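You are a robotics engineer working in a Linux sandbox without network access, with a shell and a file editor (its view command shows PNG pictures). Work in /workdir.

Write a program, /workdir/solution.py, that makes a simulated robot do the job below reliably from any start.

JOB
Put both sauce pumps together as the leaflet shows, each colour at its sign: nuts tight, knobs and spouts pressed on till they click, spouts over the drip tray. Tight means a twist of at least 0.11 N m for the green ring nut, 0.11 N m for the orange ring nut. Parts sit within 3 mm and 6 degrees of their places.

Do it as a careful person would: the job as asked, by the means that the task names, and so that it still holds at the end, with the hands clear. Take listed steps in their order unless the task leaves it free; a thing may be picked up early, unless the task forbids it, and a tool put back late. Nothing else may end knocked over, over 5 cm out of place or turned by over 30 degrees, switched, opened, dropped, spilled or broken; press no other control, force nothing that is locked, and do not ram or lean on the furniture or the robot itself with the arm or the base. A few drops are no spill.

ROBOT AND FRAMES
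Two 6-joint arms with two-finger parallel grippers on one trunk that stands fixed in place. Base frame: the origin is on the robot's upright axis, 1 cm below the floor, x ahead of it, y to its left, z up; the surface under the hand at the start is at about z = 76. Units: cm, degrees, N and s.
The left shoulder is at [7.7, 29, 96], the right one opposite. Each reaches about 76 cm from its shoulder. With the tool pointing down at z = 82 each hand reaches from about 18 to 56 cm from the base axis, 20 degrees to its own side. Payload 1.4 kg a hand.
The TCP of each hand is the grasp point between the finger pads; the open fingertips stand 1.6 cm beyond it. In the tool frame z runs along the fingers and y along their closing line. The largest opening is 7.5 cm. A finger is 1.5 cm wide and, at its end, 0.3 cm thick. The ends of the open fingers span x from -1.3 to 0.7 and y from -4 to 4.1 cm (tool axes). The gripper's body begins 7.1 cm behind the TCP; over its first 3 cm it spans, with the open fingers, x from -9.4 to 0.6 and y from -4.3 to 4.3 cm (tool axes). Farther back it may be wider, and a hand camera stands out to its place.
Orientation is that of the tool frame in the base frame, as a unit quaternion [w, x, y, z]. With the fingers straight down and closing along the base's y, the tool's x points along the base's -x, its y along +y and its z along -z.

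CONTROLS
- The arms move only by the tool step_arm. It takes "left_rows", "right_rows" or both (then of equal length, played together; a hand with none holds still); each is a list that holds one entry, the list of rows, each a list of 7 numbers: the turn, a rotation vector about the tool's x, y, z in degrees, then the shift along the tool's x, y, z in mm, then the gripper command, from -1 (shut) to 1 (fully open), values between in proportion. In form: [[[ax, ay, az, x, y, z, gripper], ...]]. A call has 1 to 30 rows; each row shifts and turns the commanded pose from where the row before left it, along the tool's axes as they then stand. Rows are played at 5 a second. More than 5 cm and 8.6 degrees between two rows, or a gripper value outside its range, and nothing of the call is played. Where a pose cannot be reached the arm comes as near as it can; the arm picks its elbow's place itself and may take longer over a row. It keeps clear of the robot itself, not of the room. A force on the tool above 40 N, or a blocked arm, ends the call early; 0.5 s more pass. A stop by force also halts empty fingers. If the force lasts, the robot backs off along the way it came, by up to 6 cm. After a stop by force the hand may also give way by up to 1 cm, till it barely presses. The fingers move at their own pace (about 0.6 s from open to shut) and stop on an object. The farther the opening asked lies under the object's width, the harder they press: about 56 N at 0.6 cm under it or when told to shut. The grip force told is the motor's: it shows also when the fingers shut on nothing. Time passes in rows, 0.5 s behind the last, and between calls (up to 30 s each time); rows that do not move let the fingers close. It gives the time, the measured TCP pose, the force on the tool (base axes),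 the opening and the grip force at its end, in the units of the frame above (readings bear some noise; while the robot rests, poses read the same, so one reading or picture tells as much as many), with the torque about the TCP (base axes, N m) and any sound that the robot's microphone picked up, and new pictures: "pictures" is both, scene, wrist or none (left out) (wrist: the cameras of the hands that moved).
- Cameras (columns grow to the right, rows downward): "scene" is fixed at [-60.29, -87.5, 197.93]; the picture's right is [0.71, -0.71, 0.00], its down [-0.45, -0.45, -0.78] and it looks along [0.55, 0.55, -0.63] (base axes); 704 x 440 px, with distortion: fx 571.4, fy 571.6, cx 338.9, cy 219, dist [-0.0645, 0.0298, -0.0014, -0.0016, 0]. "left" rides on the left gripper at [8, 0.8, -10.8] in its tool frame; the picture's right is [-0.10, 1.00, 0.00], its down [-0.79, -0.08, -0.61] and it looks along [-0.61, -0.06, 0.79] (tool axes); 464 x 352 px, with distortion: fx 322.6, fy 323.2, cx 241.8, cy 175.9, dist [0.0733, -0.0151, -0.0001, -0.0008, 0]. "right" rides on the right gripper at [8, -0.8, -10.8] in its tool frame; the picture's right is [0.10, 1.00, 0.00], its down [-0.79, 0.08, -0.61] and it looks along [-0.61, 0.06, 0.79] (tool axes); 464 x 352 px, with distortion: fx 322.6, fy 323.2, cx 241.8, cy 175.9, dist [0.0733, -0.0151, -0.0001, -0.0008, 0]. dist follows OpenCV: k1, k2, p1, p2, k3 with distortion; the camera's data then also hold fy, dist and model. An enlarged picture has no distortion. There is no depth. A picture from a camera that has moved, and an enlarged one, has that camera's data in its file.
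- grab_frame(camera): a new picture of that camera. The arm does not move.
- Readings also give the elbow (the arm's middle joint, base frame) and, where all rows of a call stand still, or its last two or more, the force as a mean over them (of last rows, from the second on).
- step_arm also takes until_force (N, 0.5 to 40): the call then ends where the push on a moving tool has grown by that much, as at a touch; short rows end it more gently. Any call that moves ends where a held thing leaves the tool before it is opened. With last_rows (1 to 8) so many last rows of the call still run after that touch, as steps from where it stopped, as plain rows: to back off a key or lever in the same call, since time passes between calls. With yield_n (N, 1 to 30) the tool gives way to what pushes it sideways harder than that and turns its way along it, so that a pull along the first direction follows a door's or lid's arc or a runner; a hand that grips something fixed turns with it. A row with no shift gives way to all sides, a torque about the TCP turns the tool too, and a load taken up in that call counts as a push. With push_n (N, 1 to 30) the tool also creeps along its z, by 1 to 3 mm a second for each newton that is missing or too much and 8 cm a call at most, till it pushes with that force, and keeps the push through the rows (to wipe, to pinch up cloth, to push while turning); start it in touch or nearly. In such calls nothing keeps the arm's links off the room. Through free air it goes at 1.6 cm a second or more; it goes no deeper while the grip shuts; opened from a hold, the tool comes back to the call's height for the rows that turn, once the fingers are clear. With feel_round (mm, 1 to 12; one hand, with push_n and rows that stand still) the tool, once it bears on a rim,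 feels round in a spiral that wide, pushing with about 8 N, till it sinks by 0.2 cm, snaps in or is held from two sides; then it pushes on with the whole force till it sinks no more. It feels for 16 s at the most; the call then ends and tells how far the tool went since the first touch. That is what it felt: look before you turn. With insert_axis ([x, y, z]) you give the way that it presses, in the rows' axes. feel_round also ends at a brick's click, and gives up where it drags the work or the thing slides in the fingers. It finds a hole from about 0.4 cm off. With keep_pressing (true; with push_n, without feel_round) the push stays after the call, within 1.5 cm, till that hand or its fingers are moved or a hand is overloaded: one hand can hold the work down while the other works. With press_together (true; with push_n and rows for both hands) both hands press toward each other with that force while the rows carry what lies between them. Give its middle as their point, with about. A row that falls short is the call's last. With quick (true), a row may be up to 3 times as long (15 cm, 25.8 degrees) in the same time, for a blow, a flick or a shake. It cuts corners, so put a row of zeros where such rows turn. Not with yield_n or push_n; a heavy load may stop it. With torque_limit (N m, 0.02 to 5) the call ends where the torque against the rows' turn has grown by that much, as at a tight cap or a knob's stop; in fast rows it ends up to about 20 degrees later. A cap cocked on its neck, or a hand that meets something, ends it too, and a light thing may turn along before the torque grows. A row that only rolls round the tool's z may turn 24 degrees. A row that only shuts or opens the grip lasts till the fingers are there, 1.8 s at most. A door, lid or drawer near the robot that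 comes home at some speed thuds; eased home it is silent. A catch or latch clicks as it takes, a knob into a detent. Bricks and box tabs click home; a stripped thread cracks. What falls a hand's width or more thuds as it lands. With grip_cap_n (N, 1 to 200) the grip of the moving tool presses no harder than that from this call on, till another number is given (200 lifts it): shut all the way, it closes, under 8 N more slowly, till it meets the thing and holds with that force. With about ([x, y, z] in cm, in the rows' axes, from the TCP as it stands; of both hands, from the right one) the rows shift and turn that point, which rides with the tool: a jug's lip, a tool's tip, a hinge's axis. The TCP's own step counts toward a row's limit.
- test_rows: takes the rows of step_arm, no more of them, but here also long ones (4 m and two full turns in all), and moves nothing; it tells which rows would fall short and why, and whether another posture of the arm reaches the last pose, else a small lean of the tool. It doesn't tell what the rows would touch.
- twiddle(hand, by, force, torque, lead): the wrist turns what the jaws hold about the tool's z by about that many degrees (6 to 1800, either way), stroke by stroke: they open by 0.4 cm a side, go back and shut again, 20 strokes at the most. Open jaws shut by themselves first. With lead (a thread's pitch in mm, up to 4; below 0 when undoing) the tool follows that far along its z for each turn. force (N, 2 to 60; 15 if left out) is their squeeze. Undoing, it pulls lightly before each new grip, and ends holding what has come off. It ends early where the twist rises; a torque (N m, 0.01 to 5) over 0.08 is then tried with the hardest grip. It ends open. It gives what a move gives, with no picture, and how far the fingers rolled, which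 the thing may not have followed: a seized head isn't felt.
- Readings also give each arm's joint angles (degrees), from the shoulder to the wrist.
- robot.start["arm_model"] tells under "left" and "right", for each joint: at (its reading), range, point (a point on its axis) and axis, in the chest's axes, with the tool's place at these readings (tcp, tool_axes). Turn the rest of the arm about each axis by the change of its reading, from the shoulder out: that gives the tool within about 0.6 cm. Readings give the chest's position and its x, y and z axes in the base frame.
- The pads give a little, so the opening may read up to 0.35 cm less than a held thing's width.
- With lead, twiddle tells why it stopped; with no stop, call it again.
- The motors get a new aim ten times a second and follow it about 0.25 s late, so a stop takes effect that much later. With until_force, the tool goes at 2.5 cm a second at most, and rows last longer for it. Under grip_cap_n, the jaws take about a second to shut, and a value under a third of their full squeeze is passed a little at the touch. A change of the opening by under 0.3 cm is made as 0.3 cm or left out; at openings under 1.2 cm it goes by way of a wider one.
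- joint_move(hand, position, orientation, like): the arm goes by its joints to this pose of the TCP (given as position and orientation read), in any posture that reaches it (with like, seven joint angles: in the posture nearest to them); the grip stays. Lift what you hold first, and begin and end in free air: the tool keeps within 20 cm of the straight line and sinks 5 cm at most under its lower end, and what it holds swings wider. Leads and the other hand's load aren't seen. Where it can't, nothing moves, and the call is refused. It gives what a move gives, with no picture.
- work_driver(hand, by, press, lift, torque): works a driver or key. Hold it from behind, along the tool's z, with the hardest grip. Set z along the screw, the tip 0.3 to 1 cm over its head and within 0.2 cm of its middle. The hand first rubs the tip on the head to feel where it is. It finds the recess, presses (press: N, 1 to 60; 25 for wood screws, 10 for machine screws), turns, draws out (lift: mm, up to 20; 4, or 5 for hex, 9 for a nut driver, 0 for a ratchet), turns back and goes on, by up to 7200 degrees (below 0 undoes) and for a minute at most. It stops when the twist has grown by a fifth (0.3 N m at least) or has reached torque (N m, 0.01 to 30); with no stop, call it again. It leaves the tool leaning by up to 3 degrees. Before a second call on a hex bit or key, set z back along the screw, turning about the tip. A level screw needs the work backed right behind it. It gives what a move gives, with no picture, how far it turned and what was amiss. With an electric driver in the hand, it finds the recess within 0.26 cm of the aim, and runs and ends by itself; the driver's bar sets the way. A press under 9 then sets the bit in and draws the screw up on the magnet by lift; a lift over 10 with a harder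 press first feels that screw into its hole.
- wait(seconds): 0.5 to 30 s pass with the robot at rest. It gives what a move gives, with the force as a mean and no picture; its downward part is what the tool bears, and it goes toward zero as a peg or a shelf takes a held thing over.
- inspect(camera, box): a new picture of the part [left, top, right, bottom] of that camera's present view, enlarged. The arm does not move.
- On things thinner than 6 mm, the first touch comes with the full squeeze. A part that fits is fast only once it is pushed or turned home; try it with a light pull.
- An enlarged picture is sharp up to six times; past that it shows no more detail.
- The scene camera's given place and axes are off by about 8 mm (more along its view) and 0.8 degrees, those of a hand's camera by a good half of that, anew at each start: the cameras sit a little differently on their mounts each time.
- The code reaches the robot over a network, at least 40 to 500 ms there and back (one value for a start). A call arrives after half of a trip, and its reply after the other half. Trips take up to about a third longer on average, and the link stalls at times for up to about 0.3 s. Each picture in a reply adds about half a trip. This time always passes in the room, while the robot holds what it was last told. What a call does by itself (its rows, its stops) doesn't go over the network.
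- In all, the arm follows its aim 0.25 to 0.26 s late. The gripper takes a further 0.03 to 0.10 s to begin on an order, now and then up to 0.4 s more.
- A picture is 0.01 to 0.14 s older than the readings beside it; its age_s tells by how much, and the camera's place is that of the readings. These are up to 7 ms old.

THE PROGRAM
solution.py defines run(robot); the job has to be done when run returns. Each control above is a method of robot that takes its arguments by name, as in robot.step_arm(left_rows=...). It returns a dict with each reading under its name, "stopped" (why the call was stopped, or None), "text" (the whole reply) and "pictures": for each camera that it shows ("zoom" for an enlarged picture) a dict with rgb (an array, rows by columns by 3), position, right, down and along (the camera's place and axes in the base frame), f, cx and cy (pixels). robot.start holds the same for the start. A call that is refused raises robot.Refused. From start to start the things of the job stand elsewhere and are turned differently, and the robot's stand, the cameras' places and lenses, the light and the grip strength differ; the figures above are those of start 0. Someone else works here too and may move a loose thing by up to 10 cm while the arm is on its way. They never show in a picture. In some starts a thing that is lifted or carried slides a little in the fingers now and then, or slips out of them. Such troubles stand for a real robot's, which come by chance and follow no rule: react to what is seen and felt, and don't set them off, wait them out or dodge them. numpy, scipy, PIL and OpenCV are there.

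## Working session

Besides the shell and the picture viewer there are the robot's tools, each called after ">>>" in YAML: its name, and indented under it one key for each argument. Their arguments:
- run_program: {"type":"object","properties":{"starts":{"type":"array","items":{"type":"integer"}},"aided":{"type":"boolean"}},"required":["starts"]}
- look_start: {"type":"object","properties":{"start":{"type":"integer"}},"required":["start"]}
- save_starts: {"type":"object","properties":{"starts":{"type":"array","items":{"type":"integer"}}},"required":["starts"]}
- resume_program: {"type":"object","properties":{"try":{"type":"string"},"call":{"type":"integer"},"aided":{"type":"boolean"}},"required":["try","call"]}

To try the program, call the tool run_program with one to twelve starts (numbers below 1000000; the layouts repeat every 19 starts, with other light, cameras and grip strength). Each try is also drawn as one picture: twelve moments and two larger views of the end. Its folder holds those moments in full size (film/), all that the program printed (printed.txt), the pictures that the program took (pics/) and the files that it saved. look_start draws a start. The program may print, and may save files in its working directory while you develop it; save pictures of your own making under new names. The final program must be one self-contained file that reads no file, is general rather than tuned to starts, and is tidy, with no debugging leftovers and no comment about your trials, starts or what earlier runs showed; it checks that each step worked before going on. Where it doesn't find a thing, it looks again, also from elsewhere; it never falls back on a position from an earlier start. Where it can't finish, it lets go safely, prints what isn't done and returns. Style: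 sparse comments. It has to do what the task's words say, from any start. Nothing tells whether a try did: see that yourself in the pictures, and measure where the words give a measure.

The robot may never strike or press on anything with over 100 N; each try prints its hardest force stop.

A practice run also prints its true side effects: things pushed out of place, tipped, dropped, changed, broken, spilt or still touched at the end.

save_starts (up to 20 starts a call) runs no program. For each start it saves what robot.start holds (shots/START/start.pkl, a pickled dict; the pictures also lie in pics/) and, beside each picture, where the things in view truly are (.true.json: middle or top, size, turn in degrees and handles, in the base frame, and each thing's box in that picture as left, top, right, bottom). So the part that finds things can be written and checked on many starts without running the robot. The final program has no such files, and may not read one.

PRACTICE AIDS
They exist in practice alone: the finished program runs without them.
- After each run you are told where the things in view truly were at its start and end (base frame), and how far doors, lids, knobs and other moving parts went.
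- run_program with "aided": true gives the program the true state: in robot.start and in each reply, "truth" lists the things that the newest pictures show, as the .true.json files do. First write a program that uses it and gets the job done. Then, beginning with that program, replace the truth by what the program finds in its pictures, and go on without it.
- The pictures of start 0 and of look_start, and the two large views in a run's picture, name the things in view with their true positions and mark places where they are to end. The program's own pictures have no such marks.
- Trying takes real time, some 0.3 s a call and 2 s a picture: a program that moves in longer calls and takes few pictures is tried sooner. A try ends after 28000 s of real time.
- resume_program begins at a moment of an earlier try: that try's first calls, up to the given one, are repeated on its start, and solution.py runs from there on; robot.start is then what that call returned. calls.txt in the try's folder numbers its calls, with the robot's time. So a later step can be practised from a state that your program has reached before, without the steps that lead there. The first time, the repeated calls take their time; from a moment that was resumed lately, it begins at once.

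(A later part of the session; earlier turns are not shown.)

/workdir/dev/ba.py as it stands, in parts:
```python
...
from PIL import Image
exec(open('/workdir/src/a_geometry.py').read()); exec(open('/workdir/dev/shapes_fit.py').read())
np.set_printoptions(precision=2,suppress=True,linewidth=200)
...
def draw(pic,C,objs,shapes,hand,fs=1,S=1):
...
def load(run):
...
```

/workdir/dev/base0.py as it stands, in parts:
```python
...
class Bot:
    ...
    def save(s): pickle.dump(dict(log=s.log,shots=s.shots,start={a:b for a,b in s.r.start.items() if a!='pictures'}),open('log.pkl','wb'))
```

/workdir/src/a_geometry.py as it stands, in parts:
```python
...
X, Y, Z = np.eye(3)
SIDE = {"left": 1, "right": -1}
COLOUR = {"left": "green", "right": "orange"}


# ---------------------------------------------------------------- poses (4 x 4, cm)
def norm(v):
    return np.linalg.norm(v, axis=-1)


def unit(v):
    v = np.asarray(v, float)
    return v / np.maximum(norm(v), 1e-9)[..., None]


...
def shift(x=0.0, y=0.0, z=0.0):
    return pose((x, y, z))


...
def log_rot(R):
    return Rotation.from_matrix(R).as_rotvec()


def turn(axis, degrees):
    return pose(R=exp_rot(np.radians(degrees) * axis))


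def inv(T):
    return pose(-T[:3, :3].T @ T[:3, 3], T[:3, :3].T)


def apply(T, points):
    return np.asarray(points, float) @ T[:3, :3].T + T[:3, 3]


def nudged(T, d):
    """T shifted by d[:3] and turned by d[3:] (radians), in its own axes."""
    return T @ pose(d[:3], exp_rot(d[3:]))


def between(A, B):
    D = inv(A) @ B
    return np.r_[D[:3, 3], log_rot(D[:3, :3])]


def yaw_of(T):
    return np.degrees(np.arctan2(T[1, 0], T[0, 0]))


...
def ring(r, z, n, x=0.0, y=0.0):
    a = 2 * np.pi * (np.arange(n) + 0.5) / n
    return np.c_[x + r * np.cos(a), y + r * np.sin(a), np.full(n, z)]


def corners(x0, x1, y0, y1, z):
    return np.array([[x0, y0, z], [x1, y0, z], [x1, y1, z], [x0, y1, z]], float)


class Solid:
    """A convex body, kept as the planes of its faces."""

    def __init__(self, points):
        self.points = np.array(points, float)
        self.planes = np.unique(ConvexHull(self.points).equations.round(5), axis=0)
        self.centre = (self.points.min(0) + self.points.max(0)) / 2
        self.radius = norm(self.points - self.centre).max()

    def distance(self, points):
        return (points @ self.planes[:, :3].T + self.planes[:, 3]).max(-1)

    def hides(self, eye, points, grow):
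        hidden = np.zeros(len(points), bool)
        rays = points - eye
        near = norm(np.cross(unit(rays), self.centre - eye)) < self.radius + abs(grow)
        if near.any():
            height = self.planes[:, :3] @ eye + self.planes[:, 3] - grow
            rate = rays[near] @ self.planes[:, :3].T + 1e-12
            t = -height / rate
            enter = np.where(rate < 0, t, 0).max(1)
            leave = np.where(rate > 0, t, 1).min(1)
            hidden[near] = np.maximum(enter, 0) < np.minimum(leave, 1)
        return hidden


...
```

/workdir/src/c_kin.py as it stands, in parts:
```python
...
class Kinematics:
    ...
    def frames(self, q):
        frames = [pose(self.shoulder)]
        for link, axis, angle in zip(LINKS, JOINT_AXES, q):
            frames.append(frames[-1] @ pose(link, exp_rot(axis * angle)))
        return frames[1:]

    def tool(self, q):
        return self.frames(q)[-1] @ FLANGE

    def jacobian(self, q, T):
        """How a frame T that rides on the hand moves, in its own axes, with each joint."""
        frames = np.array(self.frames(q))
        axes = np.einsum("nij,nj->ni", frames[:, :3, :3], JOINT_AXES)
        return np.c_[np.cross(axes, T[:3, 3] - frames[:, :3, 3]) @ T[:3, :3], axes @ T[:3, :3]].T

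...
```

View /tmp/m.png

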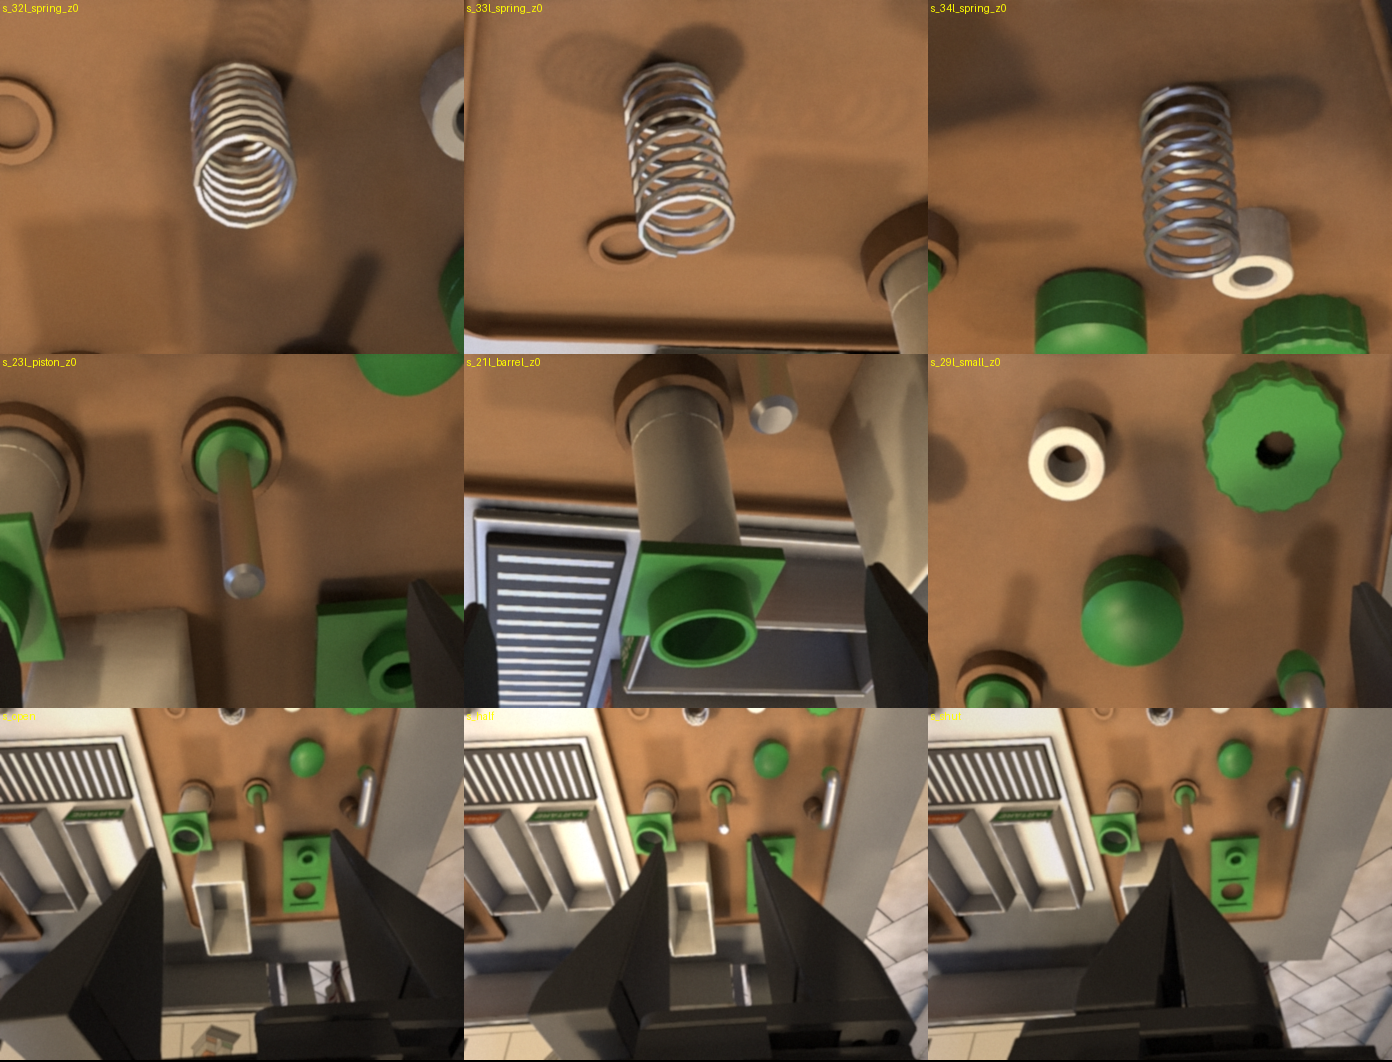

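```bash
cd /workdir && cp src/a_geometry.py dev/a_geometry_old.py && sed -i 's#/workdir/src/a_geometry.py#/workdir/dev/a_geometry_old.py#' dev/ba.py && python3 - <<'EOF'
s=open('src/a_geometry.py').read()
head=s[:s.index('class Solid:')]
head=head.replace('''SIDE = {"left": 1, "right": -1}
COLOUR = {"left": "green", "right": "orange"}
''','''SIDE = {"left": 1, "right": -1}
ANY, GREY, BROWN, GREEN, ORANGE = range(5)
CHROMA = np.array([[np.nan, np.nan], [0.08, -0.12], [0.37, -0.37], [-0.62, -0.75], [0.68, -0.72]])
''')
head=head.replace('''def yaw_of(T):''','''def adjoint(T):
    R = T[:3, :3]
    return np.block([[R, np.cross(T[:3, 3], R.T).T], [np.zeros((3, 3)), R]])


def play(xy=0.0, z=0.0, tilt=0.0, yaw=0.0):
    """Standard deviations of a pose."""
    return np.r_[xy, xy, z, np.radians([tilt, tilt, yaw])]


def yaw_of(T):''')
body='''# ---------------------------------------------------------------- shapes

class Solid:
    """A convex body, kept as the planes of its faces."""

    def __init__(self, points, material=ANY):
        self.points, self.material = np.array(points, float), material
        hull = ConvexHull(self.points)
        low, high = self.points.min(0), self.points.max(0)
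        bounds = np.r_[np.c_[np.eye(3), -high], np.c_[-np.eye(3), low]]
        self.planes = np.unique(np.r_[hull.equations, bounds].round(5), axis=0)
        self.faces = self.points[hull.simplices]
        self.centre, self.radius = (low + high) / 2, norm(high - low) / 2

    def distance(self, points):
        return (points @ self.planes[:, :3].T + self.planes[:, 3]).max(-1)

    def depth(self, eye, rays, grow):
        """How far each ray goes before it meets the body."""
        depth = np.full(len(rays), np.inf)
        way = self.centre - eye
        near = way @ way - (rays @ way) ** 2 < (self.radius + grow) ** 2
        if near.any():
            rate = rays[near] @ self.planes[:, :3].T + 1e-12
            t = (grow[near, None] - self.planes[:, :3] @ eye - self.planes[:, 3]) / rate
            enter, leave = np.where(rate < 0, t, 0).max(1), np.where(rate > 0, t, np.inf).min(1)
            depth[near] = np.where((enter > 3) & (enter < leave), enter, np.inf)
        return depth

    def surface(self, step):
        for a, b, c in self.faces:
            n = int(max(norm(b - a), norm(c - a)) / step) + 1
            i, j = np.nonzero(np.add.outer(range(n + 1), range(n + 1)) <= n)
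            yield a + np.outer(i / n, b - a) + np.outer(j / n, c - a)


class Shape:
    """Edges to match in pictures, and solids for hiding and clearance.

    What is added takes on the present material, slack (how ill defined an edge
    is, in cm) and shade (1 where it is brighter inside the edge, -1 darker)."""

    def __init__(self, material=ANY, spacing=0.15):
        self.material, self.spacing, self.slack, self.shade = material, spacing, 0.02, 0
        self.samples, self.solids, self.curves = np.zeros((0, 12)), [], 0
        self.fringe = 0.0

    @functools.cached_property
    def cloud(self):
        points = np.vstack([patch for solid in self.solids for patch in solid.surface(0.7)])
        return points[np.unique(points // 0.5, axis=0, return_index=True)[1]]

    def add(self, points, along, radius=0.0, slope=0.0, side=0.0):
        rows = np.zeros((len(points), 12))
        rows[:, :3], rows[:, 3:6], rows[:, 6], rows[:, 7] = points, unit(along), radius, slope
        rows[:, 8:] = side, self.curves, self.slack, self.shade
        self.samples = np.r_[self.samples, rows]
        self.curves += 1

    def spread(self, a, b, trim):
        a, b = np.array(a, float), np.array(b, float)
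        end = unit(b - a) * trim
        return np.linspace(a + end, b - end, max(2, int(norm(b - a) / self.spacing)))

    def line(self, a, b, trim=0.15):
        self.add(self.spread(a, b, trim), np.subtract(b, a))

    def frame(self, x0, x1, y0, y1, z, trim=0.15):
        c = corners(x0, x1, y0, y1, z)
        for i in range(4):
            self.line(c[i - 1], c[i], trim)

    def posts(self, x0, x1, y0, y1, z0, z1, trim=0.12):
        for a, b in zip(corners(x0, x1, y0, y1, z0), corners(x0, x1, y0, y1, z1)):
            self.line(a, b, trim)

    def circle(self, r, z, x=0.0, y=0.0):
        n = max(24, int(2 * np.pi * r / 0.15))
        self.add(ring(r, z, n, x, y), np.cross(Z, ring(1, 0, n)))

    def hole(self, r, z, x=0.0):
        self.shade = -1
        self.circle(r, z, x)
        self.shade = 0

    def limbs(self, centres, along, radius, slope=0.0):
        for side in (1, -1):
            self.add(centres, along, radius, slope, side)

    def body(self, *points):
        self.solids.append(Solid(np.vstack(points), self.material))

    def box(self, x0, x1, y0, y1, z0, z1):
        self.body(corners(x0, x1, y0, y1, z0), corners(x0, x1, y0, y1, z1))

    def walls(self, x0, x1, y0, y1, z0, z1, thick, short=0.0):
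        self.box(x0, x0 + thick, y0 + short, y1 - short, z0, z1)
        self.box(x1 - thick, x1, y0 + short, y1 - short, z0, z1)
        self.box(x0 + short, x1 - short, y0, y0 + thick, z0, z1)
        self.box(x0 + short, x1 - short, y1 - thick, y1, z0, z1)

    def cone(self, r0, z0, r1, z1, x=0.0, y=0.0, outline=True):
        self.body(ring(r0, z0, 16, x, y), ring(r1, z1, 16, x, y))
        if outline:
            centres = self.spread((x, y, z0), (x, y, z1), 0.1)
            self.limbs(centres, Z, np.interp(centres[:, 2], [z0, z1], [r0, r1]), (r0 - r1) / (z1 - z0))

    def cylinder(self, r, z0, z1, x=0.0, y=0.0, outline=True):
        self.cone(r, z0, r, z1, x, y, outline)

    def edges(self, eye):
        """Points, tangents and a mask of the edges that exist as seen from eye."""
        s = self.samples
        points, along, radius, slope, side = s[:, :3], s[:, 3:6], s[:, 6:7], s[:, 7:8], s[:, 8:9]
        height = ((eye - points) * along).sum(1, keepdims=True)
        out = eye - points - height * along
        cos = (radius - slope * height) / np.maximum(norm(out), 1e-6)[:, None]
        real = np.abs(cos[:, 0]) < 0.98
        cos = np.clip(cos, -1, 1)
        normal = cos * unit(out) + side * np.sqrt(1 - cos ** 2) * np.cross(along, unit(out))
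        return points + radius * normal, unit(along - slope * normal), real


class Sphere(Shape):
    def __init__(self, radius):
        super().__init__()
        self.radius = radius
        self.circle(radius, 0)
        for self.material, levels in ((ANY, (-80, -40, 0, 40)), (GREY, (40, 60, 80))):
            self.body(*[ring(radius * np.cos(a), radius * (1 + np.sin(a)), 8) for a in np.radians(levels)])

    def edges(self, eye):
        view = eye - self.radius * Z
        sin = self.radius / norm(view)
        u = unit(np.cross(view, [0.3, 0.9, -0.3]))
        axes = np.array([u, np.cross(unit(view), u), unit(view)])
        points = self.radius * (Z + sin * unit(view)) + np.sqrt(1 - sin ** 2) * self.samples[:, :3] @ axes
        return points, self.samples[:, 3:6] @ axes, np.ones(len(points), bool)
'''
open('src/a_geometry.py','w').write('"""Puts both sauce pumps together, guided by the two hand cameras."""\nimport functools\n\n'+head+body)
EOF
cat > src/b_shapes.py <<'EOF'


POCKET_X, POCKET_Y, HOLE_X, SOCKET_X = 3.4, 4.8, 2.2, -4.0


def station_shape():
    s = Shape(spacing=0.3)
    s.box(-10.1, 10.1, -9.2, 9.2, 0, 0.85)
    s.box(-9.4, -3.8, -8.6, 8.6, 0.85, 1.47)
    s.shade, bars = 1, 1.06 * np.arange(-7, 8)
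    for way, end in ((1, -4.25), (-1, -8.85)):
        s.add([[end, y, 1.47] for y in bars], way * Y)
        s.add([[x, y - 0.165 * way, 1.47] for y in bars for x in (-8.3, -6.5, -4.8)], way * X)
    s.shade, s.slack = 0, 0.05
    for y, colour in ((POCKET_Y, GREEN), (-POCKET_Y, ORANGE)):
        pocket = POCKET_X - 6.5, POCKET_X + 6.5, y - 3.3, y + 3.3
        s.material = ANY
        s.walls(*pocket, 0.85, 4.5, 0.3)
        s.frame(*pocket, 4.5, 0.3)
        s.posts(*pocket, 0.85, 4.5, 0.4)
        s.material = colour
        s.box(-3.14, -3.1, y - 3, y + 3, 2.26, 4.26)
        s.line((-3.14, y - 3, 2.26), (-3.14, y + 3, 2.26))
    return s


def stand_shape():
    s = Shape()
    s.body(corners(16.4, 20, -24, 24, 13.3), corners(16.4, 20, -24, 24, 15.5), corners(26, 27, -24, 24, 42))
    s.box(29, 30, -24, 24, 0, 13.3)
    return s


def tray_shape(side):
    s = Shape(BROWN, 0.6)
    for x, y, r, z in ((0, -6.8, 2.0, 1.2), (0, 0, 1.6, 1.0), (2.5, 10.4, 1.01, 2.4), (-9, -7.3, 1.02, 0.3)):
        s.cylinder(r, 0, z, x, side * y, z > 0.5)
        s.circle(r, z, x, side * y)
    outline = -14.0, 20.75, *sorted([-11.25 * side, 13.67 * side])
    s.slack = 0.1
    s.box(*outline, -0.5, 0)
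    s.walls(*outline, 0, 0.85, 0.4)
    s.frame(*outline, 0.85, 2)
    s.frame(*outline, -0.4, 2)
    return s


def jar_shape(colour):
    s = Shape(GREY, 0.25)
    s.walls(-6, 6, -2.8, 2.8, 0, 8.5, 0.3, 0.2)
    s.box(-5.7, 5.7, -2.5, 2.5, 0, 0.3)
    for foot in corners(-5.72, 5.72, -2.52, 2.52, 0):
        s.limbs(s.spread(foot, foot + 8.5 * Z, 0.4), Z, 0.28)
    s.shade = 1
    s.frame(-6, 6, -2.8, 2.8, 8.5, 0.4)
    s.shade = -1
    s.frame(-5.7, 5.7, -2.5, 2.5, 8.5, 0.3)
    s.shade, s.slack = 0, 0.06
    s.frame(-6, 6, -2.8, 2.8, 0.12, 0.5)
    return s


def lid_shape(colour):
    s = Shape(colour)
    plate = -6.1, 6.1, -2.9, 2.9
    s.box(*plate, 0.72, 1.5)
    s.box(-5.5, 5.5, -2.3, 2.3, 0, 0.72)
    s.frame(*plate, 0.72)
    s.frame(*plate, 1.5)
    s.posts(*plate, 0.72, 1.5)
    s.hole(1.56, 1.5, HOLE_X)
    for x in (HOLE_X - 2.4, HOLE_X + 2.1):
        s.box(x, x + 0.3, -2, 2, 1.5, 1.9)
    s.cylinder(1.18, 1.5, 2.8, SOCKET_X)
    s.circle(1.18, 1.5, SOCKET_X)
    s.circle(1.18, 2.8, SOCKET_X)
    return s


def barrel_shape(colour):
    s = Shape()
    s.cylinder(1.5, 0.3, 7.9)
    s.material = colour
    s.box(-2, 2, -2, 2, 7.9, 8.32)
    s.frame(-2, 2, -2, 2, 7.9)
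    s.frame(-2, 2, -2, 2, 8.32)
    s.cylinder(1.49, 8.32, 9.68)
    s.circle(1.49, 8.32)
    s.circle(1.49, 9.68)
    s.hole(1.18, 9.68)
    return s


def ball_shape(colour):
    return Sphere(0.8)


def spring_shape(colour):
    s = Shape()
    s.slack = 0.04
    s.cylinder(1.07, 0, 4.0)
    s.slack = 0.12
    for z in np.linspace(0.05, 3.95, 5):
        s.circle(1.07, z)
    return s


def piston_shape(colour):
    s = Shape(colour)
    s.cylinder(1.12, 0.2, 1.1)
    s.circle(1.12, 1.1)
    s.material = ANY
    s.cylinder(0.5, 1.3, 8.35)
    s.cone(0.5, 8.35, 0.35, 8.5, outline=False)
    s.circle(0.5, 8.35)
    s.circle(0.35, 8.5)
    return s


def nut_shape(colour):
    s = Shape(colour)
    s.hole(0.54, 1.7)
    s.slack = 0.04
    s.cylinder(1.95, 0, 1.7)
    s.circle(1.95, 0.08)
    s.circle(1.95, 1.66)
    return s


def collar_shape(colour):
    s = Shape(GREY)
    s.cylinder(1.1, 0, 1.6)
    s.circle(1.1, 0.08)
    s.shade = 1
    s.circle(1.1, 1.6)
    s.hole(0.62, 1.6)
    return s


def knob_shape(colour):
    s = Shape(colour)
    s.cylinder(1.69, 0.2, 1.93)
    s.circle(1.69, 0.24)
    s.circle(1.69, 1.93)
    arc = np.linspace(0.05, 0.52, 12)
    radii, heights = 3.27 * np.sin(arc), 3.27 * np.cos(arc) - 0.87
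    s.limbs(np.outer(heights, Z), Z, radii, 1 / np.tan(arc))
    s.body(ring(1.69, 1.93, 16), ring(1.1, 2.21, 16), ring(0.4, 2.37, 16))
    return s


def spout_shape(colour):
    s = Shape()
    s.cylinder(0.58, 0.3, 4.55)
    s.limbs(s.spread((-1.08, 0, 5.6), (-3.92, 0, 5.6), 0), X, 0.58)
    s.body(ring(0.58, -1.08, 12, 5.6)[:, ::-1], ring(0.58, -3.92, 12, 5.6)[:, ::-1])
    arc = np.linspace(0.1, np.pi / 2 - 0.1, 8)
    for x, way in ((-1.08, 1), (-3.92, -1)):
        out, along = np.c_[way * np.cos(arc), 0 * arc, np.sin(arc)], np.c_[-way * np.sin(arc), 0 * arc, np.cos(arc)]
        s.limbs([x, 0, 4.52] + 1.08 * out, along, 0.58)
        s.body(ring(0.55, x, 12, 5.6)[:, ::-1], ring(0.55, 4.55, 12, x + 1.08 * way))
    s.material = colour
    s.cylinder(0.69, 3.76, 4.62, -5)
    s.cone(0.42, 3.17, 0.69, 3.76, -5)
    s.circle(0.69, 4.62, -5)
    s.circle(0.42, 3.17, -5)
    return s


def finger_shape(side):
    def section(x0, x1, thick, z):
        return corners(x0, x1, 0, side * thick, z)

    s = Shape()
    s.body(section(-0.75, 0.65, 0.3, 1.6), section(-4.1, 0.8, 0.8, -2.1))
    s.body(section(-4.1, 0.8, 0.8, -2.1), section(-7.2, 0.9, 1.8, -4.7))
    s.body(section(-7.2, 0.9, 1.8, -4.7), section(-9.3, 0.9, 2.1, -5.4), section(-9.3, 0.9, 2.4, -6.4))
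    s.shade, s.fringe = -side, 0.3
    outline = np.array([[0.8, 0.8, -2.1], [0.65, 0.3, 1.6], [0.65, 0, 1.6], [-0.75, 0, 1.6], [-4.1, 0, -2.1]])
    for a, b in zip(outline * [1, side, 1], outline[1:] * [1, side, 1]):
        s.line(a, b, 0.1)
    return s


def hand_shape():
    s = Shape()
    s.fringe = 0.5
    s.box(-9.4, 0.8, -4.3, 4.3, -8.2, -6.2)
    s.cylinder(3.0, -15, -8.2, -4.4, outline=False)
    s.box(-2, 8, -1.8, 1.8, -13, -11.4)
    s.body(ring(1.6, -2, 8, 8.8, -11.6)[:, [0, 2, 1]], ring(1.6, 2, 8, 8.8, -11.6)[:, [0, 2, 1]])
    s.cylinder(7.0, -20, -14.5, -4.4, outline=False)
    return s
EOF
cat > src/d_vision.py <<'EOF'


# ---------------------------------------------------------------- pictures

def blur(image, sigma):
    return cv2.GaussianBlur(image.astype(np.float32), (0, 0), sigma)


def pixels_at(image, where):
    return cv2.remap(image, where.astype(np.float32), None, cv2.INTER_LINEAR)


class Picture:
    def __init__(self, data, camera):
        self.camera, self.f, self.centre = camera, data["f"], np.array([data["cx"], data["cy"]])
        rgb = blur(np.asarray(data["rgb"]), 0.8)
        self.size = np.array(rgb.shape[1::-1])
        self.chroma = np.log((rgb[..., ::2] + 8) / (rgb[..., 1:2] + 8))
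        mixed = rgb @ np.float32([[0.33, 0.9, 0.3], [0.34, -0.9, 0.3], [0.33, 0, -0.6]])
        level = 32 * (blur(mixed[..., 0], 8)[..., None] + 30)
        self.gx, self.gy = cv2.Scharr(mixed, -1, 1, 0) / level, cv2.Scharr(mixed, -1, 0, 1) / level
        self.grain = max(0.005, 2 * np.percentile(norm(self.gx), 30))

    def project(self, points):
        return points[..., :2] / np.maximum(points[..., 2:], 0.1) * self.f + self.centre

    def rays(self, pixels):
        return unit(np.c_[(pixels - self.centre) / self.f, np.ones(len(pixels))])

    def holds(self, pixels):
        return ((pixels > 4) & (pixels < self.size - 5)).all(-1)

    def crossings(self, pixel, normal, sigma, materials, shade):
        """The likeliest edges along each normal: their offsets and how well they suit."""
        reach = int(2.5 * sigma.max()) + 3
        steps = np.arange(-reach, reach + 1)
        line = pixel[:, None] + steps[:, None] * normal[:, None]
        tangent = normal[:, None, ::-1] * [-1, 1]
        gx, gy = (sum(pixels_at(g, line + k * tangent) for k in (-1.5, 0, 1.5)) / 3 for g in (self.gx, self.gy))
        nx, ny = np.float32(normal.T[:, :, None, None])
        across = gx * nx + gy * ny
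        strength, askew = norm(across), norm(gy * nx - gx * ny)[:, 1:-1]
        before, here, after = strength[:, :-2], strength[:, 1:-1], strength[:, 2:]
        quality = ((here > before) & (here >= after) & (askew < 0.5 * here)) * np.sqrt(np.clip((here - self.grain) / 0.04, 0, 1))
        quality *= np.where(shade[:, None] * across[:, 1:-1, 0] < 0, 0.2, 1)

        seen = [pixels_at(self.chroma, line[:, 1:-1] + k * normal[:, None]) for k in (-2.5, 2.5)]
        due = CHROMA[materials][:, :, None]
        step = norm(seen[1] - seen[0] - 0.8 * (due[1] - due[0])) / (0.18 + 0.3 * norm(due[1] - due[0]))
        misfit = sum(np.nan_to_num(m) ** 2 for m in (step, norm(seen[0] - due[0]) / 0.45, norm(seen[1] - due[1]) / 0.45))
        quality *= np.exp(-misfit / 2)

        offset = steps[1:-1] + np.clip(0.5 * (before - after) / (before - 2 * here + after - 1e-9), -0.5, 0.5)
        best = np.argsort(-quality * np.exp(-(offset / sigma[:, None]) ** 2 / 4), axis=1)[:, :5]
        return np.take_along_axis(offset, best, 1), np.take_along_axis(quality, best, 1)

    def evidence(self, tolerance):
        """Maps of how much each pixel speaks for each material, then for edges of eight directions."""
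        maps = [blur(np.nan_to_num(np.exp(-(norm(self.chroma - c) / 0.3) ** 2)), tolerance) for c in CHROMA]
        for a in np.arange(8) * np.pi / 8:
            edge = norm(self.gx * np.cos(a) + self.gy * np.sin(a)) - 1.5 * norm(self.gy * np.cos(a) - self.gx * np.sin(a))
            edge = np.clip((edge - self.grain) / 0.03, 0, 1)
            maps.append(np.hypot(1, 0.8 * tolerance) * (blur(edge, tolerance) - 0.7 * blur(edge, 4 * tolerance + 3)))
        return np.array(maps)
EOF
cat > src/e_world.py <<'EOF'


# ---------------------------------------------------------------- where things are

class Frame:
    """A pose relative to its parent; its error takes six entries of the world's state."""

    def __init__(self, world, name, parent, T, sigma, shape=None):
        self.world, self.name, self.shape, self.at = world, name, shape, world.reserve()
        world.frames.append(self)
        self.put(parent, T, sigma)

    def put(self, parent, T, sigma):
        self.parent, self.T = parent, T
        self.world.fade(self.at, 0, sigma)

    def loosen(self, sigma):
        self.world.fade(self.at, 1, sigma)

    def pose(self):
        return self.parent.pose() @ self.T if self.parent else self.T

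    def rests_on(self, other):
        return self is other or bool(self.parent) and self.parent.rests_on(other)

    def locate(self, change, known):
        """The pose after a change of the state, and how it moves with the state."""
        if self not in known:
            T = nudged(self.T, change[self.at])
            base, H = self.parent.locate(change, known) if self.parent else (np.eye(4), np.zeros((6, len(change))))
            H = adjoint(inv(T)) @ H
            H[:, self.at] += np.eye(6)
            known[self] = base @ T, H
        return known[self]

    def correct(self, change):
        self.T = nudged(self.T, change[self.at])


class Tool(Frame):
    """The true hand: the joints as read, plus a lasting bias and a drift that changes with posture."""

    def __init__(self, world, name, kinematics, q):
        super().__init__(world, name, None, None, np.radians([2.0] * 6), hand_shape())
        self.kinematics, self.q, self.q_seen = kinematics, q, np.zeros(6)
        self.bias, self.drift, self.drift_at = np.zeros(6), np.zeros(6), world.reserve()

    def pose(self):
        return self.kinematics.tool(self.q + self.bias + self.drift)

    def joints(self, T):
        return self.kinematics.joints(T) - self.bias - self.drift

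    def locate(self, change, known):
        if self not in known:
            q = self.q + self.bias + self.drift + change[self.at] + change[self.drift_at]
            T, H = self.kinematics.tool(q), np.zeros((6, len(change)))
            H[:, self.at] = H[:, self.drift_at] = self.kinematics.jacobian(q, T)
            known[self] = T, H
        return known[self]

    def correct(self, change):
        self.bias, self.drift = self.bias + change[self.at], self.drift + change[self.drift_at]

    def wander(self):
        travel = norm(self.q - self.q_seen)
        if travel > 0.001:
            keep = np.exp(-travel - 0.02)
            self.world.fade(self.drift_at, keep, np.radians([0.3] * 6) * np.sqrt(1 - keep ** 2))
            self.drift, self.q_seen = keep * self.drift, self.q


class Outline:
    """The edges of one thing as they should appear in a picture."""

    def __init__(self, thing, picture, known, chosen=None):
        (C, H_camera), (T, H_thing) = picture.camera.locate(None, known), thing.locate(None, known)
        M = inv(C) @ T
        self.thing, self.H = thing, H_thing - adjoint(inv(M)) @ H_camera
        points, along, real = thing.shape.edges(inv(M)[:3, 3])
        if chosen is None:
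            pixel = picture.project(apply(M, points))
            chosen = np.flatnonzero(real & picture.holds(pixel))
            cell = pixel[chosen] // 3 @ [1, 500] + 250000 * thing.shape.samples[chosen, 9]
            chosen = chosen[np.unique(cell, return_index=True)[1]]
        points, along = points[chosen], along[chosen] @ M[:3, :3].T
        seen = apply(M, points)
        flat, scale = seen[:, :2] / seen[:, 2:], picture.f / seen[:, 2]
        self.chosen, self.pixel, self.range = chosen, picture.project(seen), norm(seen)
        self.normal = unit(along[:, :2] - flat * along[:, 2:])[:, ::-1] * [1, -1]
        push = np.c_[self.normal, -(self.normal * flat).sum(1)] * scale[:, None] @ M[:3, :3]
        self.J = np.c_[push, np.cross(points, push)]
        curve, slack, self.shade = thing.shape.samples[chosen, 9:].T
        self.floor = np.hypot(0.6, slack * scale)
        self.curves = np.unique(curve)[:, None] == curve

    def match(self, picture, materials, P, looseness):
        spread = np.sqrt(np.abs((self.J @ (self.H @ P @ self.H.T) * self.J).sum(1)))
        self.spread = np.minimum(spread, np.minimum(20, 0.8 * picture.f / self.range))
        sigma = np.hypot(self.floor, looseness * self.spread)
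        self.offsets, self.quality = picture.crossings(self.pixel, self.normal, sigma, materials, self.shade)

    def weigh(self, change, looseness):
        """What the matched edges tell of the thing's pose before the camera, as information."""
        sigma = np.hypot(self.floor, looseness * self.spread)
        miss = self.offsets - (self.J @ (self.H @ change))[:, None]
        likely = self.quality * np.exp(-(miss / sigma[:, None]) ** 2 / 3)
        total = likely.sum(1) + 1e-9
        trust = total / (total + 0.1)
        self.support = trust.sum() / (len(trust) + 4)
        weight = trust / sigma ** 2 * np.clip(5 * self.support - 0.8, 1e-6, 1)
        rows = np.c_[self.J, (likely * miss).sum(1) / total]
        # the points of one curve share most of their error
        shared = self.curves @ (weight[:, None] * rows)
        firmness = self.curves @ weight + 2 * self.curves.sum(1) / (self.curves @ sigma ** 2)
        A = rows.T @ (weight[:, None] * rows) - shared.T @ (shared / firmness[:, None])
        A = np.linalg.solve(np.eye(6) + A[:6, :6] * play(0.008, 0.008, 0.08, 0.08) ** 2, A[:6])
        return self.H.T @ A[:, :6] @ self.H, self.H.T @ A[:, 6]


class World:
    """A Kalman filter over the poses of all things and the errors of both arms and cameras."""

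    def __init__(self):
        self.frames, self.P = [], np.zeros((0, 0))
        self.table = Frame(self, "table", None, shift(z=75.5), play(z=1.5))

    def reserve(self):
        self.P = np.pad(self.P, (0, 6))
        return slice(len(self.P) - 6, len(self.P))

    def fade(self, at, keep, sigma):
        self.P[at] *= keep
        self.P[:, at] *= keep
        self.P[at, at] += np.diag(sigma ** 2)

    def things(self):
        return [frame for frame in self.frames if frame.shape]

    def locate(self, change=None):
        known = {}
        for frame in self.frames:
            frame.locate(np.zeros(len(self.P)) if change is None else change, known)
        return known

    def cast(self, known, things, eye, rays, owners=-1):
        """Depth, material and index of the first of things that each ray meets."""
        depth, material, index = np.full(len(rays), np.inf), np.full(len(rays), ANY), np.full(len(rays), -1)
        for i, thing in enumerate(things):
            T = known[thing][0]
            local = apply(inv(T), eye), rays @ T[:3, :3], np.full(len(rays), thing.shape.fringe) * (owners != i)
            for solid in thing.shape.solids:
                reach = solid.depth(*local)
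                nearer = reach < depth
                depth[nearer], material[nearer], index[nearer] = reach[nearer], solid.material, i
        return depth, material, index

    def outlines(self, picture, known, things):
        """Each thing's unhidden edges, with the materials to either side of them."""
        C = known[picture.camera][0]
        drafts = [Outline(thing, picture, known) for thing in things]
        owner = np.concatenate([np.full(len(o.pixel), i) for i, o in enumerate(drafts)])
        far = np.concatenate([o.range for o in drafts])
        pixels = np.vstack([o.pixel + k * o.normal for k in (0, -2.5, 2.5) for o in drafts])
        hits = self.cast(known, things, C[:3, 3], picture.rays(pixels) @ C[:3, :3].T, np.tile(owner, 3))
        depth, material, index = (a.reshape(3, -1) for a in hits)
        shown = (depth[0] > far - 0.15) & ((index == owner) | (depth > far - 1)).all(0)
        for i, draft in enumerate(drafts):
            keep = shown[owner == i]
            if keep.sum() > 5:
                yield Outline(draft.thing, picture, known, draft.chosen[keep]), material[1:, shown & (owner == i)]

    def fit(self, picture, change=None, skip=()):
        """Moves the state until the edges lie on those of the picture, matching ever more narrowly."""
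        change = np.zeros(len(self.P)) if change is None else change
        for step in range(12):
            looseness = 0.68 ** step
            if step % 4 == 0:
                matched_at, outlines = change, []
                for outline, materials in self.outlines(picture, self.locate(change), self.things()):
                    if outline.thing not in skip:
                        outline.match(picture, materials, self.P, looseness)
                        outlines.append(outline)
            A, b = np.zeros_like(self.P), np.zeros(len(self.P))
            for outline in outlines:
                more = outline.weigh(change - matched_at, looseness)
                A, b = A + more[0], b + more[1]
            P = np.linalg.solve(np.eye(len(A)) + self.P @ A, self.P)
            change = P @ (b + A @ change)
        return Fit(change, (P + P.T) / 2, {o.thing: o.support for o in outlines}, outlines)

    def accept(self, fit):
        self.P = fit.P
        for frame in self.frames:
            frame.correct(fit.change)

    def floor(self, xy, things):
        """The height of what a thing would stand on at each place."""
        eye = np.r_[xy.mean(0), 1e4]
        rays = unit(np.c_[xy, np.full(len(xy), self.table.T[2, 3])] - eye)
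        return np.maximum(eye[2] + rays[:, 2] * self.cast(self.locate(), things, eye, rays)[0], self.table.T[2, 3])

    def sightings(self, picture, thing, places, turns, step, count):
        """The poses, of those given, at which a thing and its load best explain the picture."""
        known, things = self.locate(), self.things()
        group = [other for other in things if other.rests_on(thing)]
        C, T = known[picture.camera][0], known[thing][0]
        ray = C[:3, :3] @ picture.rays(picture.size[None] * [0.5, 0.4])[0]
        distance = (np.median(places[:, 2]) - C[2, 3]) / ray[2]
        middle = C[:3, 3] + distance * ray

        width, height = picture.size // 4
        coarse = picture.rays(4.0 * np.mgrid[:width, :height].T.reshape(-1, 2) + 1.5) @ C[:3, :3].T
        depth = self.cast(known, [other for other in things if other not in group], C[:3, 3], coarse)[0]
        covered = np.isfinite(depth) & (C[2, 3] + coarse[:, 2] * depth > places[:, 2].max() + 0.5)
        maps = picture.evidence(max(1.0, 0.6 * step * picture.f / distance))
        maps[:, cv2.resize(np.uint8(covered).reshape(height, width), tuple(picture.size)) > 0] = 0.1
        maps[:, [0, -1]] = maps[:, :, [0, -1]] = 0.1

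        scores, random = [], np.random.default_rng(0)
        for R in turns:
            trial = {**known, **{f: (pose(middle) @ R @ inv(T) @ known[f][0], known[f][1]) for f in group}}
            points, layers = [], []
            for outline, materials in self.outlines(picture, trial, group):
                some = random.permutation(len(outline.pixel))[:max(25, 100 // len(group))]
                pixel, normal, far = outline.pixel[some], outline.normal[some], outline.range[some, None]
                points += [picture.rays(pixel + k * normal) * far for k in (0, -3, 3)]
                direction = np.round(np.arctan2(normal[:, 1], normal[:, 0]) * 8 / np.pi).astype(int) % 8
                layers += [len(CHROMA) + direction, *materials[:, some]]
            points, layers = np.vstack(points), np.concatenate(layers)
            moved = np.float32(points[layers != ANY]) + np.float32((places - middle) @ C[:3, :3])[:, None]
            u, v = np.clip(picture.project(moved) + 0.5, 0, picture.size - 1).astype(int).T
            scores.append(maps[layers[layers != ANY, None], v, u].mean(0))
        scores = np.array(scores)
        for _ in range(count):
            i, j = np.unravel_index(scores.argmax(), scores.shape)
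            yield pose(places[j]) @ turns[i]
            alike = [norm(log_rot(R[:3, :3].T @ turns[i][:3, :3])) < 0.6 for R in turns]
            scores[np.outer(alike, norm(places - places[j]) < 0.5 + step)] = -1

    def guess(self, picture, thing, T):
        """The likeliest change of the state that makes a thing appear at T."""
        H = Outline(thing, picture, self.locate()).H
        noise = np.diag(play(0.2, 0.2, 10, 0.5) ** 2)
        return self.P @ H.T @ np.linalg.solve(H @ self.P @ H.T + noise, between(thing.pose(), T))
EOF
python3 - <<'EOF'
s=open('/workdir/src/e_world.py').read()
s=s.replace('''class Frame:
    """A pose rel''','''Fit = collections.namedtuple("Fit", "change P support outlines")


class Frame:
    """A pose rel''')
open('/workdir/src/e_world.py','w').write(s)
s=open('/workdir/src/a_geometry.py').read()
s=s.replace('import functools','import collections\nimport functools')
open('/workdir/src/a_geometry.py','w').write(s)
EOF
cat runs/005_start1/pics/003_zoom.json; echo; cat shots/1/pics/000_left.json; echo; head -c 1500 runs/006_start1/calls.txt
```

```text
{"position": [31.66, 4.31, 102.65], "right": [0.1608, 0.9869, -0.0133], "down": [0.7599, -0.1153, 0.6397], "along": [0.6298, -0.1129, -0.7685], "f": 331.9, "cx": 240.8, "cy": 177.0, "age_s": 0.045}
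{"position": [22.83, 13.73, 112.06], "right": [0.0983, 0.995, -0.0173], "down": [0.7862, -0.067, 0.6143], "along": [0.61, -0.074, -0.7889], "f": 322.6, "cx": 241.8, "cy": 175.9, "fy": 323.2, "dist": [0.0733, -0.0151, -0.0001, -0.0008, 0], "model": "radial", "age_s": 0.042}
1 1.5 s step_arm
2 3.6 s step_arm
3 4.8 s step_arm
4 5.7 s step_arm
5 6.9 s step_arm
6 7.6 s step_arm
7 8.8 s step_arm
8 9.7 s step_arm
9 10.8 s step_arm
10 11.6 s step_arm
11 12.4 s step_arm
12 13.2 s step_arm
13 13.9 s step_arm
14 14.7 s step_arm
15 15.9 s step_arm
16 16.6 s step_arm
17 17.4 s step_arm
18 18.2 s step_arm
19 18.9 s step_arm
20 20.3 s step_arm
21 21.6 s step_arm
22 22.4 s step_arm
23 23.2 s step_arm
24 23.9 s step_arm
25 24.7 s step_arm
26 25.7 s step_arm
27 28.1 s step_arm
28 28.8 s step_arm
29 31.0 s step_arm
30 31.8 s step_arm
31 33.9 s step_arm
32 34.7 s step_arm
33 36.9 s step_arm
34 37.7 s step_arm
35 38.4 s step_arm
36 39.2 s step_arm
37 40.0 s step_arm
38 40.7 s step_arm
39 42.9 s step_arm
40 43.7 s step_arm
41 44.6 s step_arm
42 45.3 s step_arm
43 46.1 s step_arm
44 47.1 s step_arm
45 49.3 s step_arm
46 50.0 s step_arm
47 50.8 s step_arm
48 51.6 s step_arm
49 52.4 s step_arm
50 55.5 s step_arm
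51 57.1 s step_arm
52 58.5 s step_arm
53 59.9 s step_arm
54 61.2 s step_arm
55 62.7 s step_arm
56 64.1 s step_arm
57 65.4 s step_arm
58 66.8 s step_arm
59 68.2 s step_arm
60 69.2 s step_arm
61 72.6 s step_arm
62 73.7 s step_arm
63 75.1 s step_arm
64 76.5 s step_arm
65 80.0 s step_arm
66 81.2 s step_arm
67 82.9 s step_arm
68 84.5 s step_arm
69 86.1 s step_arm
70 87.7 s step_arm
71 89.0 s step_arm
72 90.4 s step_arm
73 91.8 s step_arm
74 93.2 s step_arm
75 94.5 s step_arm
76 95.9 s step_arm
77 97.3 s step_arm
78 98.6 s step_arm
79 99.6 s step_arm
80 101.0 s step_
```

```bash
cd /workdir && cat > dev/lib.py <<'EOF'
import pickle,sys,json,glob,time,os
from PIL import Image
for _f in sorted(glob.glob('/workdir/src/*.py')): exec(compile(open(_f).read(),_f,'exec'))
np.set_printoptions(precision=2,suppress=True,linewidth=200)
exec(open('/workdir/dev/draw.py').read())
def quatT(p,q): return pose(p,Rotation.from_quat([*q[1:],q[0]]).as_matrix())
def montage(ims,cols,out='/tmp/m.png'):
    H=max(i.shape[0] for i in ims);W=max(i.shape[1] for i in ims); m=np.zeros((H*((len(ims)+cols-1)//cols),W*cols,3),np.uint8)
    for k,i in enumerate(ims): m[k//cols*H:k//cols*H+i.shape[0],k%cols*W:k%cols*W+i.shape[1]]=i
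    Image.fromarray(m).save(out)
EOF
cat > dev/draw.py <<'EOF'
def overlay(world,picture,rgb,S=1,text='',change=None):
    im=cv2.resize(np.asarray(rgb),None,fx=S,fy=S,interpolation=cv2.INTER_CUBIC)
    for o,m in world.outlines(picture,world.locate(change),world.things()):
        off,q=picture.crossings(o.pixel,o.normal,o.floor,m,o.shade)
        t=(q*np.exp(-(off/o.floor[:,None])**2/3)).sum(1)
        for p,k in zip((o.pixel+.5)*S-.5,t): cv2.circle(im,(int(p[0]*16),int(p[1]*16)),10,(0,255,255) if k>0.1 else (255,0,255),-1,cv2.LINE_AA,4)
    cv2.putText(im,text,(3,im.shape[0]-6),0,0.45,(255,255,0),1,cv2.LINE_AA)
    return im
EOF
cat > dev/t1.py <<'EOF'
exec(open('/workdir/dev/lib.py').read())
L=pickle.load(open('/workdir/runs/004_start1/log.pkl','rb'))
w=World()
layout=Frame(w,'layout',w.table,shift(45,5),play(8,0,0,6))
station=Frame(w,'station',layout,np.eye(4),play(),station_shape())
SP=dict(jar=(12,-4.8),lid=(12,5.7),barrel=(0,-6.8),ball=(-9,-7.3),spring=(-9,-1.8),piston=(0,0),nut=(-9,9.7),collar=(-9,3.7),knob=(-3.5,5.2),spout=(2.5,10.4))
tray={};parts={};tool={};cam={};fing={}
for h,s in SIDE.items():
    tray[h]=Frame(w,'tray'+h[0],layout,shift(-1,22.5*s,0.5),play(2,0.02,0.05,3),tray_shape(s))
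    for k,(x,y) in SP.items():
        parts[h,k]=Frame(w,k+h[0].upper(),tray[h],shift(x,s*y),play(0.2,0.02,0.3,2),globals()[k+'_shape'](GREEN if s>0 else ORANGE))
    K=Kinematics(L['start'],h)
    tool[h]=Tool(w,'tool'+h[0],K,K.joints(quatT(L['start'][h+'_position'],L['start'][h+'_orientation'])))
    sh=[x for x in L['shots'] if x['cam']==h][0]; d=sh['pic']
    C=pose(d['position'],Rotation.from_matrix(np.array([d['right'],d['down'],d['along']]).T).as_matrix())
    cam[h]=Frame(w,'cam',tool[h],inv(quatT(sh['state'][h+'_position'],sh['state'][h+'_orientation']))@C,play(.4,.4,.6,.6))
    fing[h]=[Frame(w,'f'+h[0],tool[h],shift(y=3.75*m),play(0.01,0.01),finger_shape(m)) for m in(1,-1)]
cam0={h:cam[h].T for h in cam}
def grid(c,r,step):
    a=np.arange(-r,r+.01,step); g=np.array(np.meshgrid(a,a)).reshape(2,-1).T
    return g[norm(g)<=r]+c[:2]
shots={s['tag']:s for s in L['shots']}
order=sys.argv[1].split(',')
ims=[]
for o in order:
    tag=[t for t in shots if t.startswith(o.rstrip('sfz')) and t.endswith('z0')==o.endswith('z')][0]; s=shots[tag]; h=s['cam']
    rgb=np.array(Image.open(f'/workdir/runs/004_start1/s_{tag}.png'))
    t0=time.time()
    pic=Picture({**s['pic'],'rgb':rgb},cam[h]); tool[h].q=tool[h].kinematics.joints(quatT(s['state'][h+'_position'],s['state'][h+'_orientation'])); tool[h].wander()
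    if o[-1] in 'fs':
        th=tray[h] if o[-1]=='f' else station
        T=th.pose(); g=grid(T[:3,3],18,0.8)
        fits=[]
        for c in w.sightings(pic,th,np.c_[g,np.full(len(g),T[2,3])],[turn(Z,yaw_of(T)+a) for a in range(-16,17,4)],0.8,3):
            f=w.fit(pic,w.guess(pic,th,c)); sc=np.mean([v for k,v in f.support.items() if k.rests_on(th)]); fits.append((sc,f)); print(c[:3,3],yaw_of(c),sc)
        f=max(fits,key=lambda x:x[0])[1]
    else: f=w.fit(pic)
    w.accept(f)
    print(tag,round(time.time()-t0,2),' '.join(f'{k.name}:{v:.2f}' for k,v in f.support.items()))
    print('   bias',np.degrees(tool[h].bias),'drift',np.degrees(tool[h].drift),'mount',between(cam0[h],cam[h].T)*[1,1,1,57,57,57],'table',w.table.T[2,3].round(2),station.pose()[:2,3],yaw_of(station.pose()).round(1))
    ims.append(overlay(w,pic,rgb,1,tag))
montage(ims[-9:],3)
EOF
python3 dev/t1.py 09f,10f,11,12,13,14,15,16,01
```

```text
[42.  26.3 76. ] 0.0 0.6828411601034486
[40.4 26.3 76. ] 0.0 0.6843725199859516
[48.4 23.1 76. ] 8.0 0.1583282105958138
09l_tray 1.4 station:0.45 trayl:0.70 jarL:0.74 lidL:0.59 barrelL:0.53 ballL:0.59 springL:0.82 pistonL:0.71 nutL:0.78 collarL:0.73 knobL:0.68 spoutL:0.67 fl:0.71 fl:0.66 trayr:0.54
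   bias [ 0.15 -1.26 -1.24 -1.31  0.14 -0.12] drift [ 0.   -0.03 -0.03 -0.03  0.   -0.  ] mount [-0.02  0.36  0.58  1.24  0.48  0.91] table 75.59 [46.01  3.89] -1.2
[44.8  25.98 76.07] -0.6864465407656111 0.6454817762460082
[43.2  25.18 76.07] -4.686446540765611 0.642424195951216
[45.6  22.78 76.07] 11.313553459234388 0.538901242360293
10l_tray 1.3 station:0.41 trayl:0.72 jarL:0.66 lidL:0.54 barrelL:0.57 springL:0.79 pistonL:0.68 nutL:0.66 collarL:0.74 knobL:0.74 spoutL:0.36 fl:0.65 fl:0.65
   bias [ 0.52 -0.57 -1.67 -1.5   0.65  1.03] drift [ 0.04 -0.11 -0.02  0.22  0.43  0.04] mount [0.02 0.39 0.58 1.36 0.35 0.9 ] table 75.28 [46.12  4.05] -2.1
11l_tray 0.17 station:0.45 trayl:0.68 jarL:0.73 lidL:0.53 barrelL:0.56 ballL:0.52 springL:0.79 pistonL:0.65 collarL:0.65 knobL:0.61 spoutL:0.55 fl:0.68 fl:0.63 trayr:0.38
   bias [ 0.03  0.42 -2.19 -1.65  0.44 -0.34] drift [-0.08 -0.05 -0.1   0.26 -0.53 -0.01] mount [0.04 0.36 0.58 1.21 0.25 0.89] table 74.96 [46.73  3.92] -1.1
12l_tray 0.17 station:0.46 trayl:0.75 jarL:0.71 lidL:0.41 barrelL:0.69 springL:0.75 pistonL:0.69 nutL:0.78 collarL:0.73 knobL:0.79 spoutL:0.39 fl:0.66 fl:0.66
   bias [ 0.22  0.36 -2.24 -1.09  0.81  0.99] drift [-0.04  0.25 -0.12  0.28  0.84 -0.15] mount [0.06 0.28 0.57 0.87 0.18 0.92] table 75.06 [46.04  3.92] -2.5
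13l_tray 0.21 station:0.50 trayl:0.71 jarL:0.66 lidL:0.37 barrelL:0.60 springL:0.72 pistonL:0.63 nutL:0.73 collarL:0.59 knobL:0.59 spoutL:0.53 fl:0.68 fl:0.60
   bias [-0.02  0.95 -2.9  -0.71  0.32  0.25] drift [ 0.17  0.01 -0.21  0.57 -0.95  0.29] mount [0.04 0.23 0.56 0.64 0.26 0.97] table 75.04 [46.39  3.67] -1.9
14l_tray 0.18 station:0.45 trayl:0.72 jarL:0.67 lidL:0.53 barrelL:0.62 ballL:0.46 springL:0.71 pistonL:0.71 nutL:0.79 collarL:0.71 knobL:0.73 spoutL:0.62 fl:0.68 fl:0.59 trayr:0.61 jarR:0.52
   bias [ 0.21 -0.55 -2.36  0.12  0.34  0.05] drift [ 0.   -0.3   0.1  -0.25 -0.14  0.09] mount [0.03 0.23 0.54 0.66 0.29 0.98] table 75.6 [45.93  3.95] -1.4
15l_tray 0.17 trayl:0.69 jarL:0.82 lidL:0.49 barrelL:0.71 ballL:0.60 springL:0.72 pistonL:0.61 collarL:0.73 knobL:0.76 spoutL:0.43 fl:0.71 fl:0.56
   bias [ 0.69 -0.63 -1.94 -0.06  0.55 -0.12] drift [-0.17  0.29 -0.16  0.11  0.93 -0.05] mount [0.03 0.21 0.53 0.56 0.29 0.99] table 75.47 [46.1   4.34] -0.7
16l_tray 0.2 station:0.57 trayl:0.59 jarL:0.65 lidL:0.48 barrelL:0.47 ballL:0.31 springL:0.68 pistonL:0.62 nutL:0.59 collarL:0.56 knobL:0.57 spoutL:0.62 fl:0.67 fl:0.60
   bias [ 0.56 -0.75 -1.93  0.22  0.34 -0.02] drift [ 0.36  0.25 -0.19  0.52 -0.83  0.24] mount [0.05 0.19 0.52 0.45 0.21 1.01] table 75.54 [45.85  4.17] -1.1
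01l_st 0.16 station:0.48 trayl:0.82 jarL:0.59 barrelL:0.66 fl:0.62 fl:0.57 trayr:0.26 jarR:0.43 barrelR:0.06 ballR:0.36 springR:0.33 pistonR:0.14 knobR:0.07 spoutR:0.23
   bias [ 1.   -1.   -2.12  0.64  0.34  0.19] drift [-0.03  0.04 -0.31  0.6   0.02  0.03] mount [0.07 0.22 0.52 0.59 0.16 1.01] table 75.73 [45.88  4.46] -0.9
```

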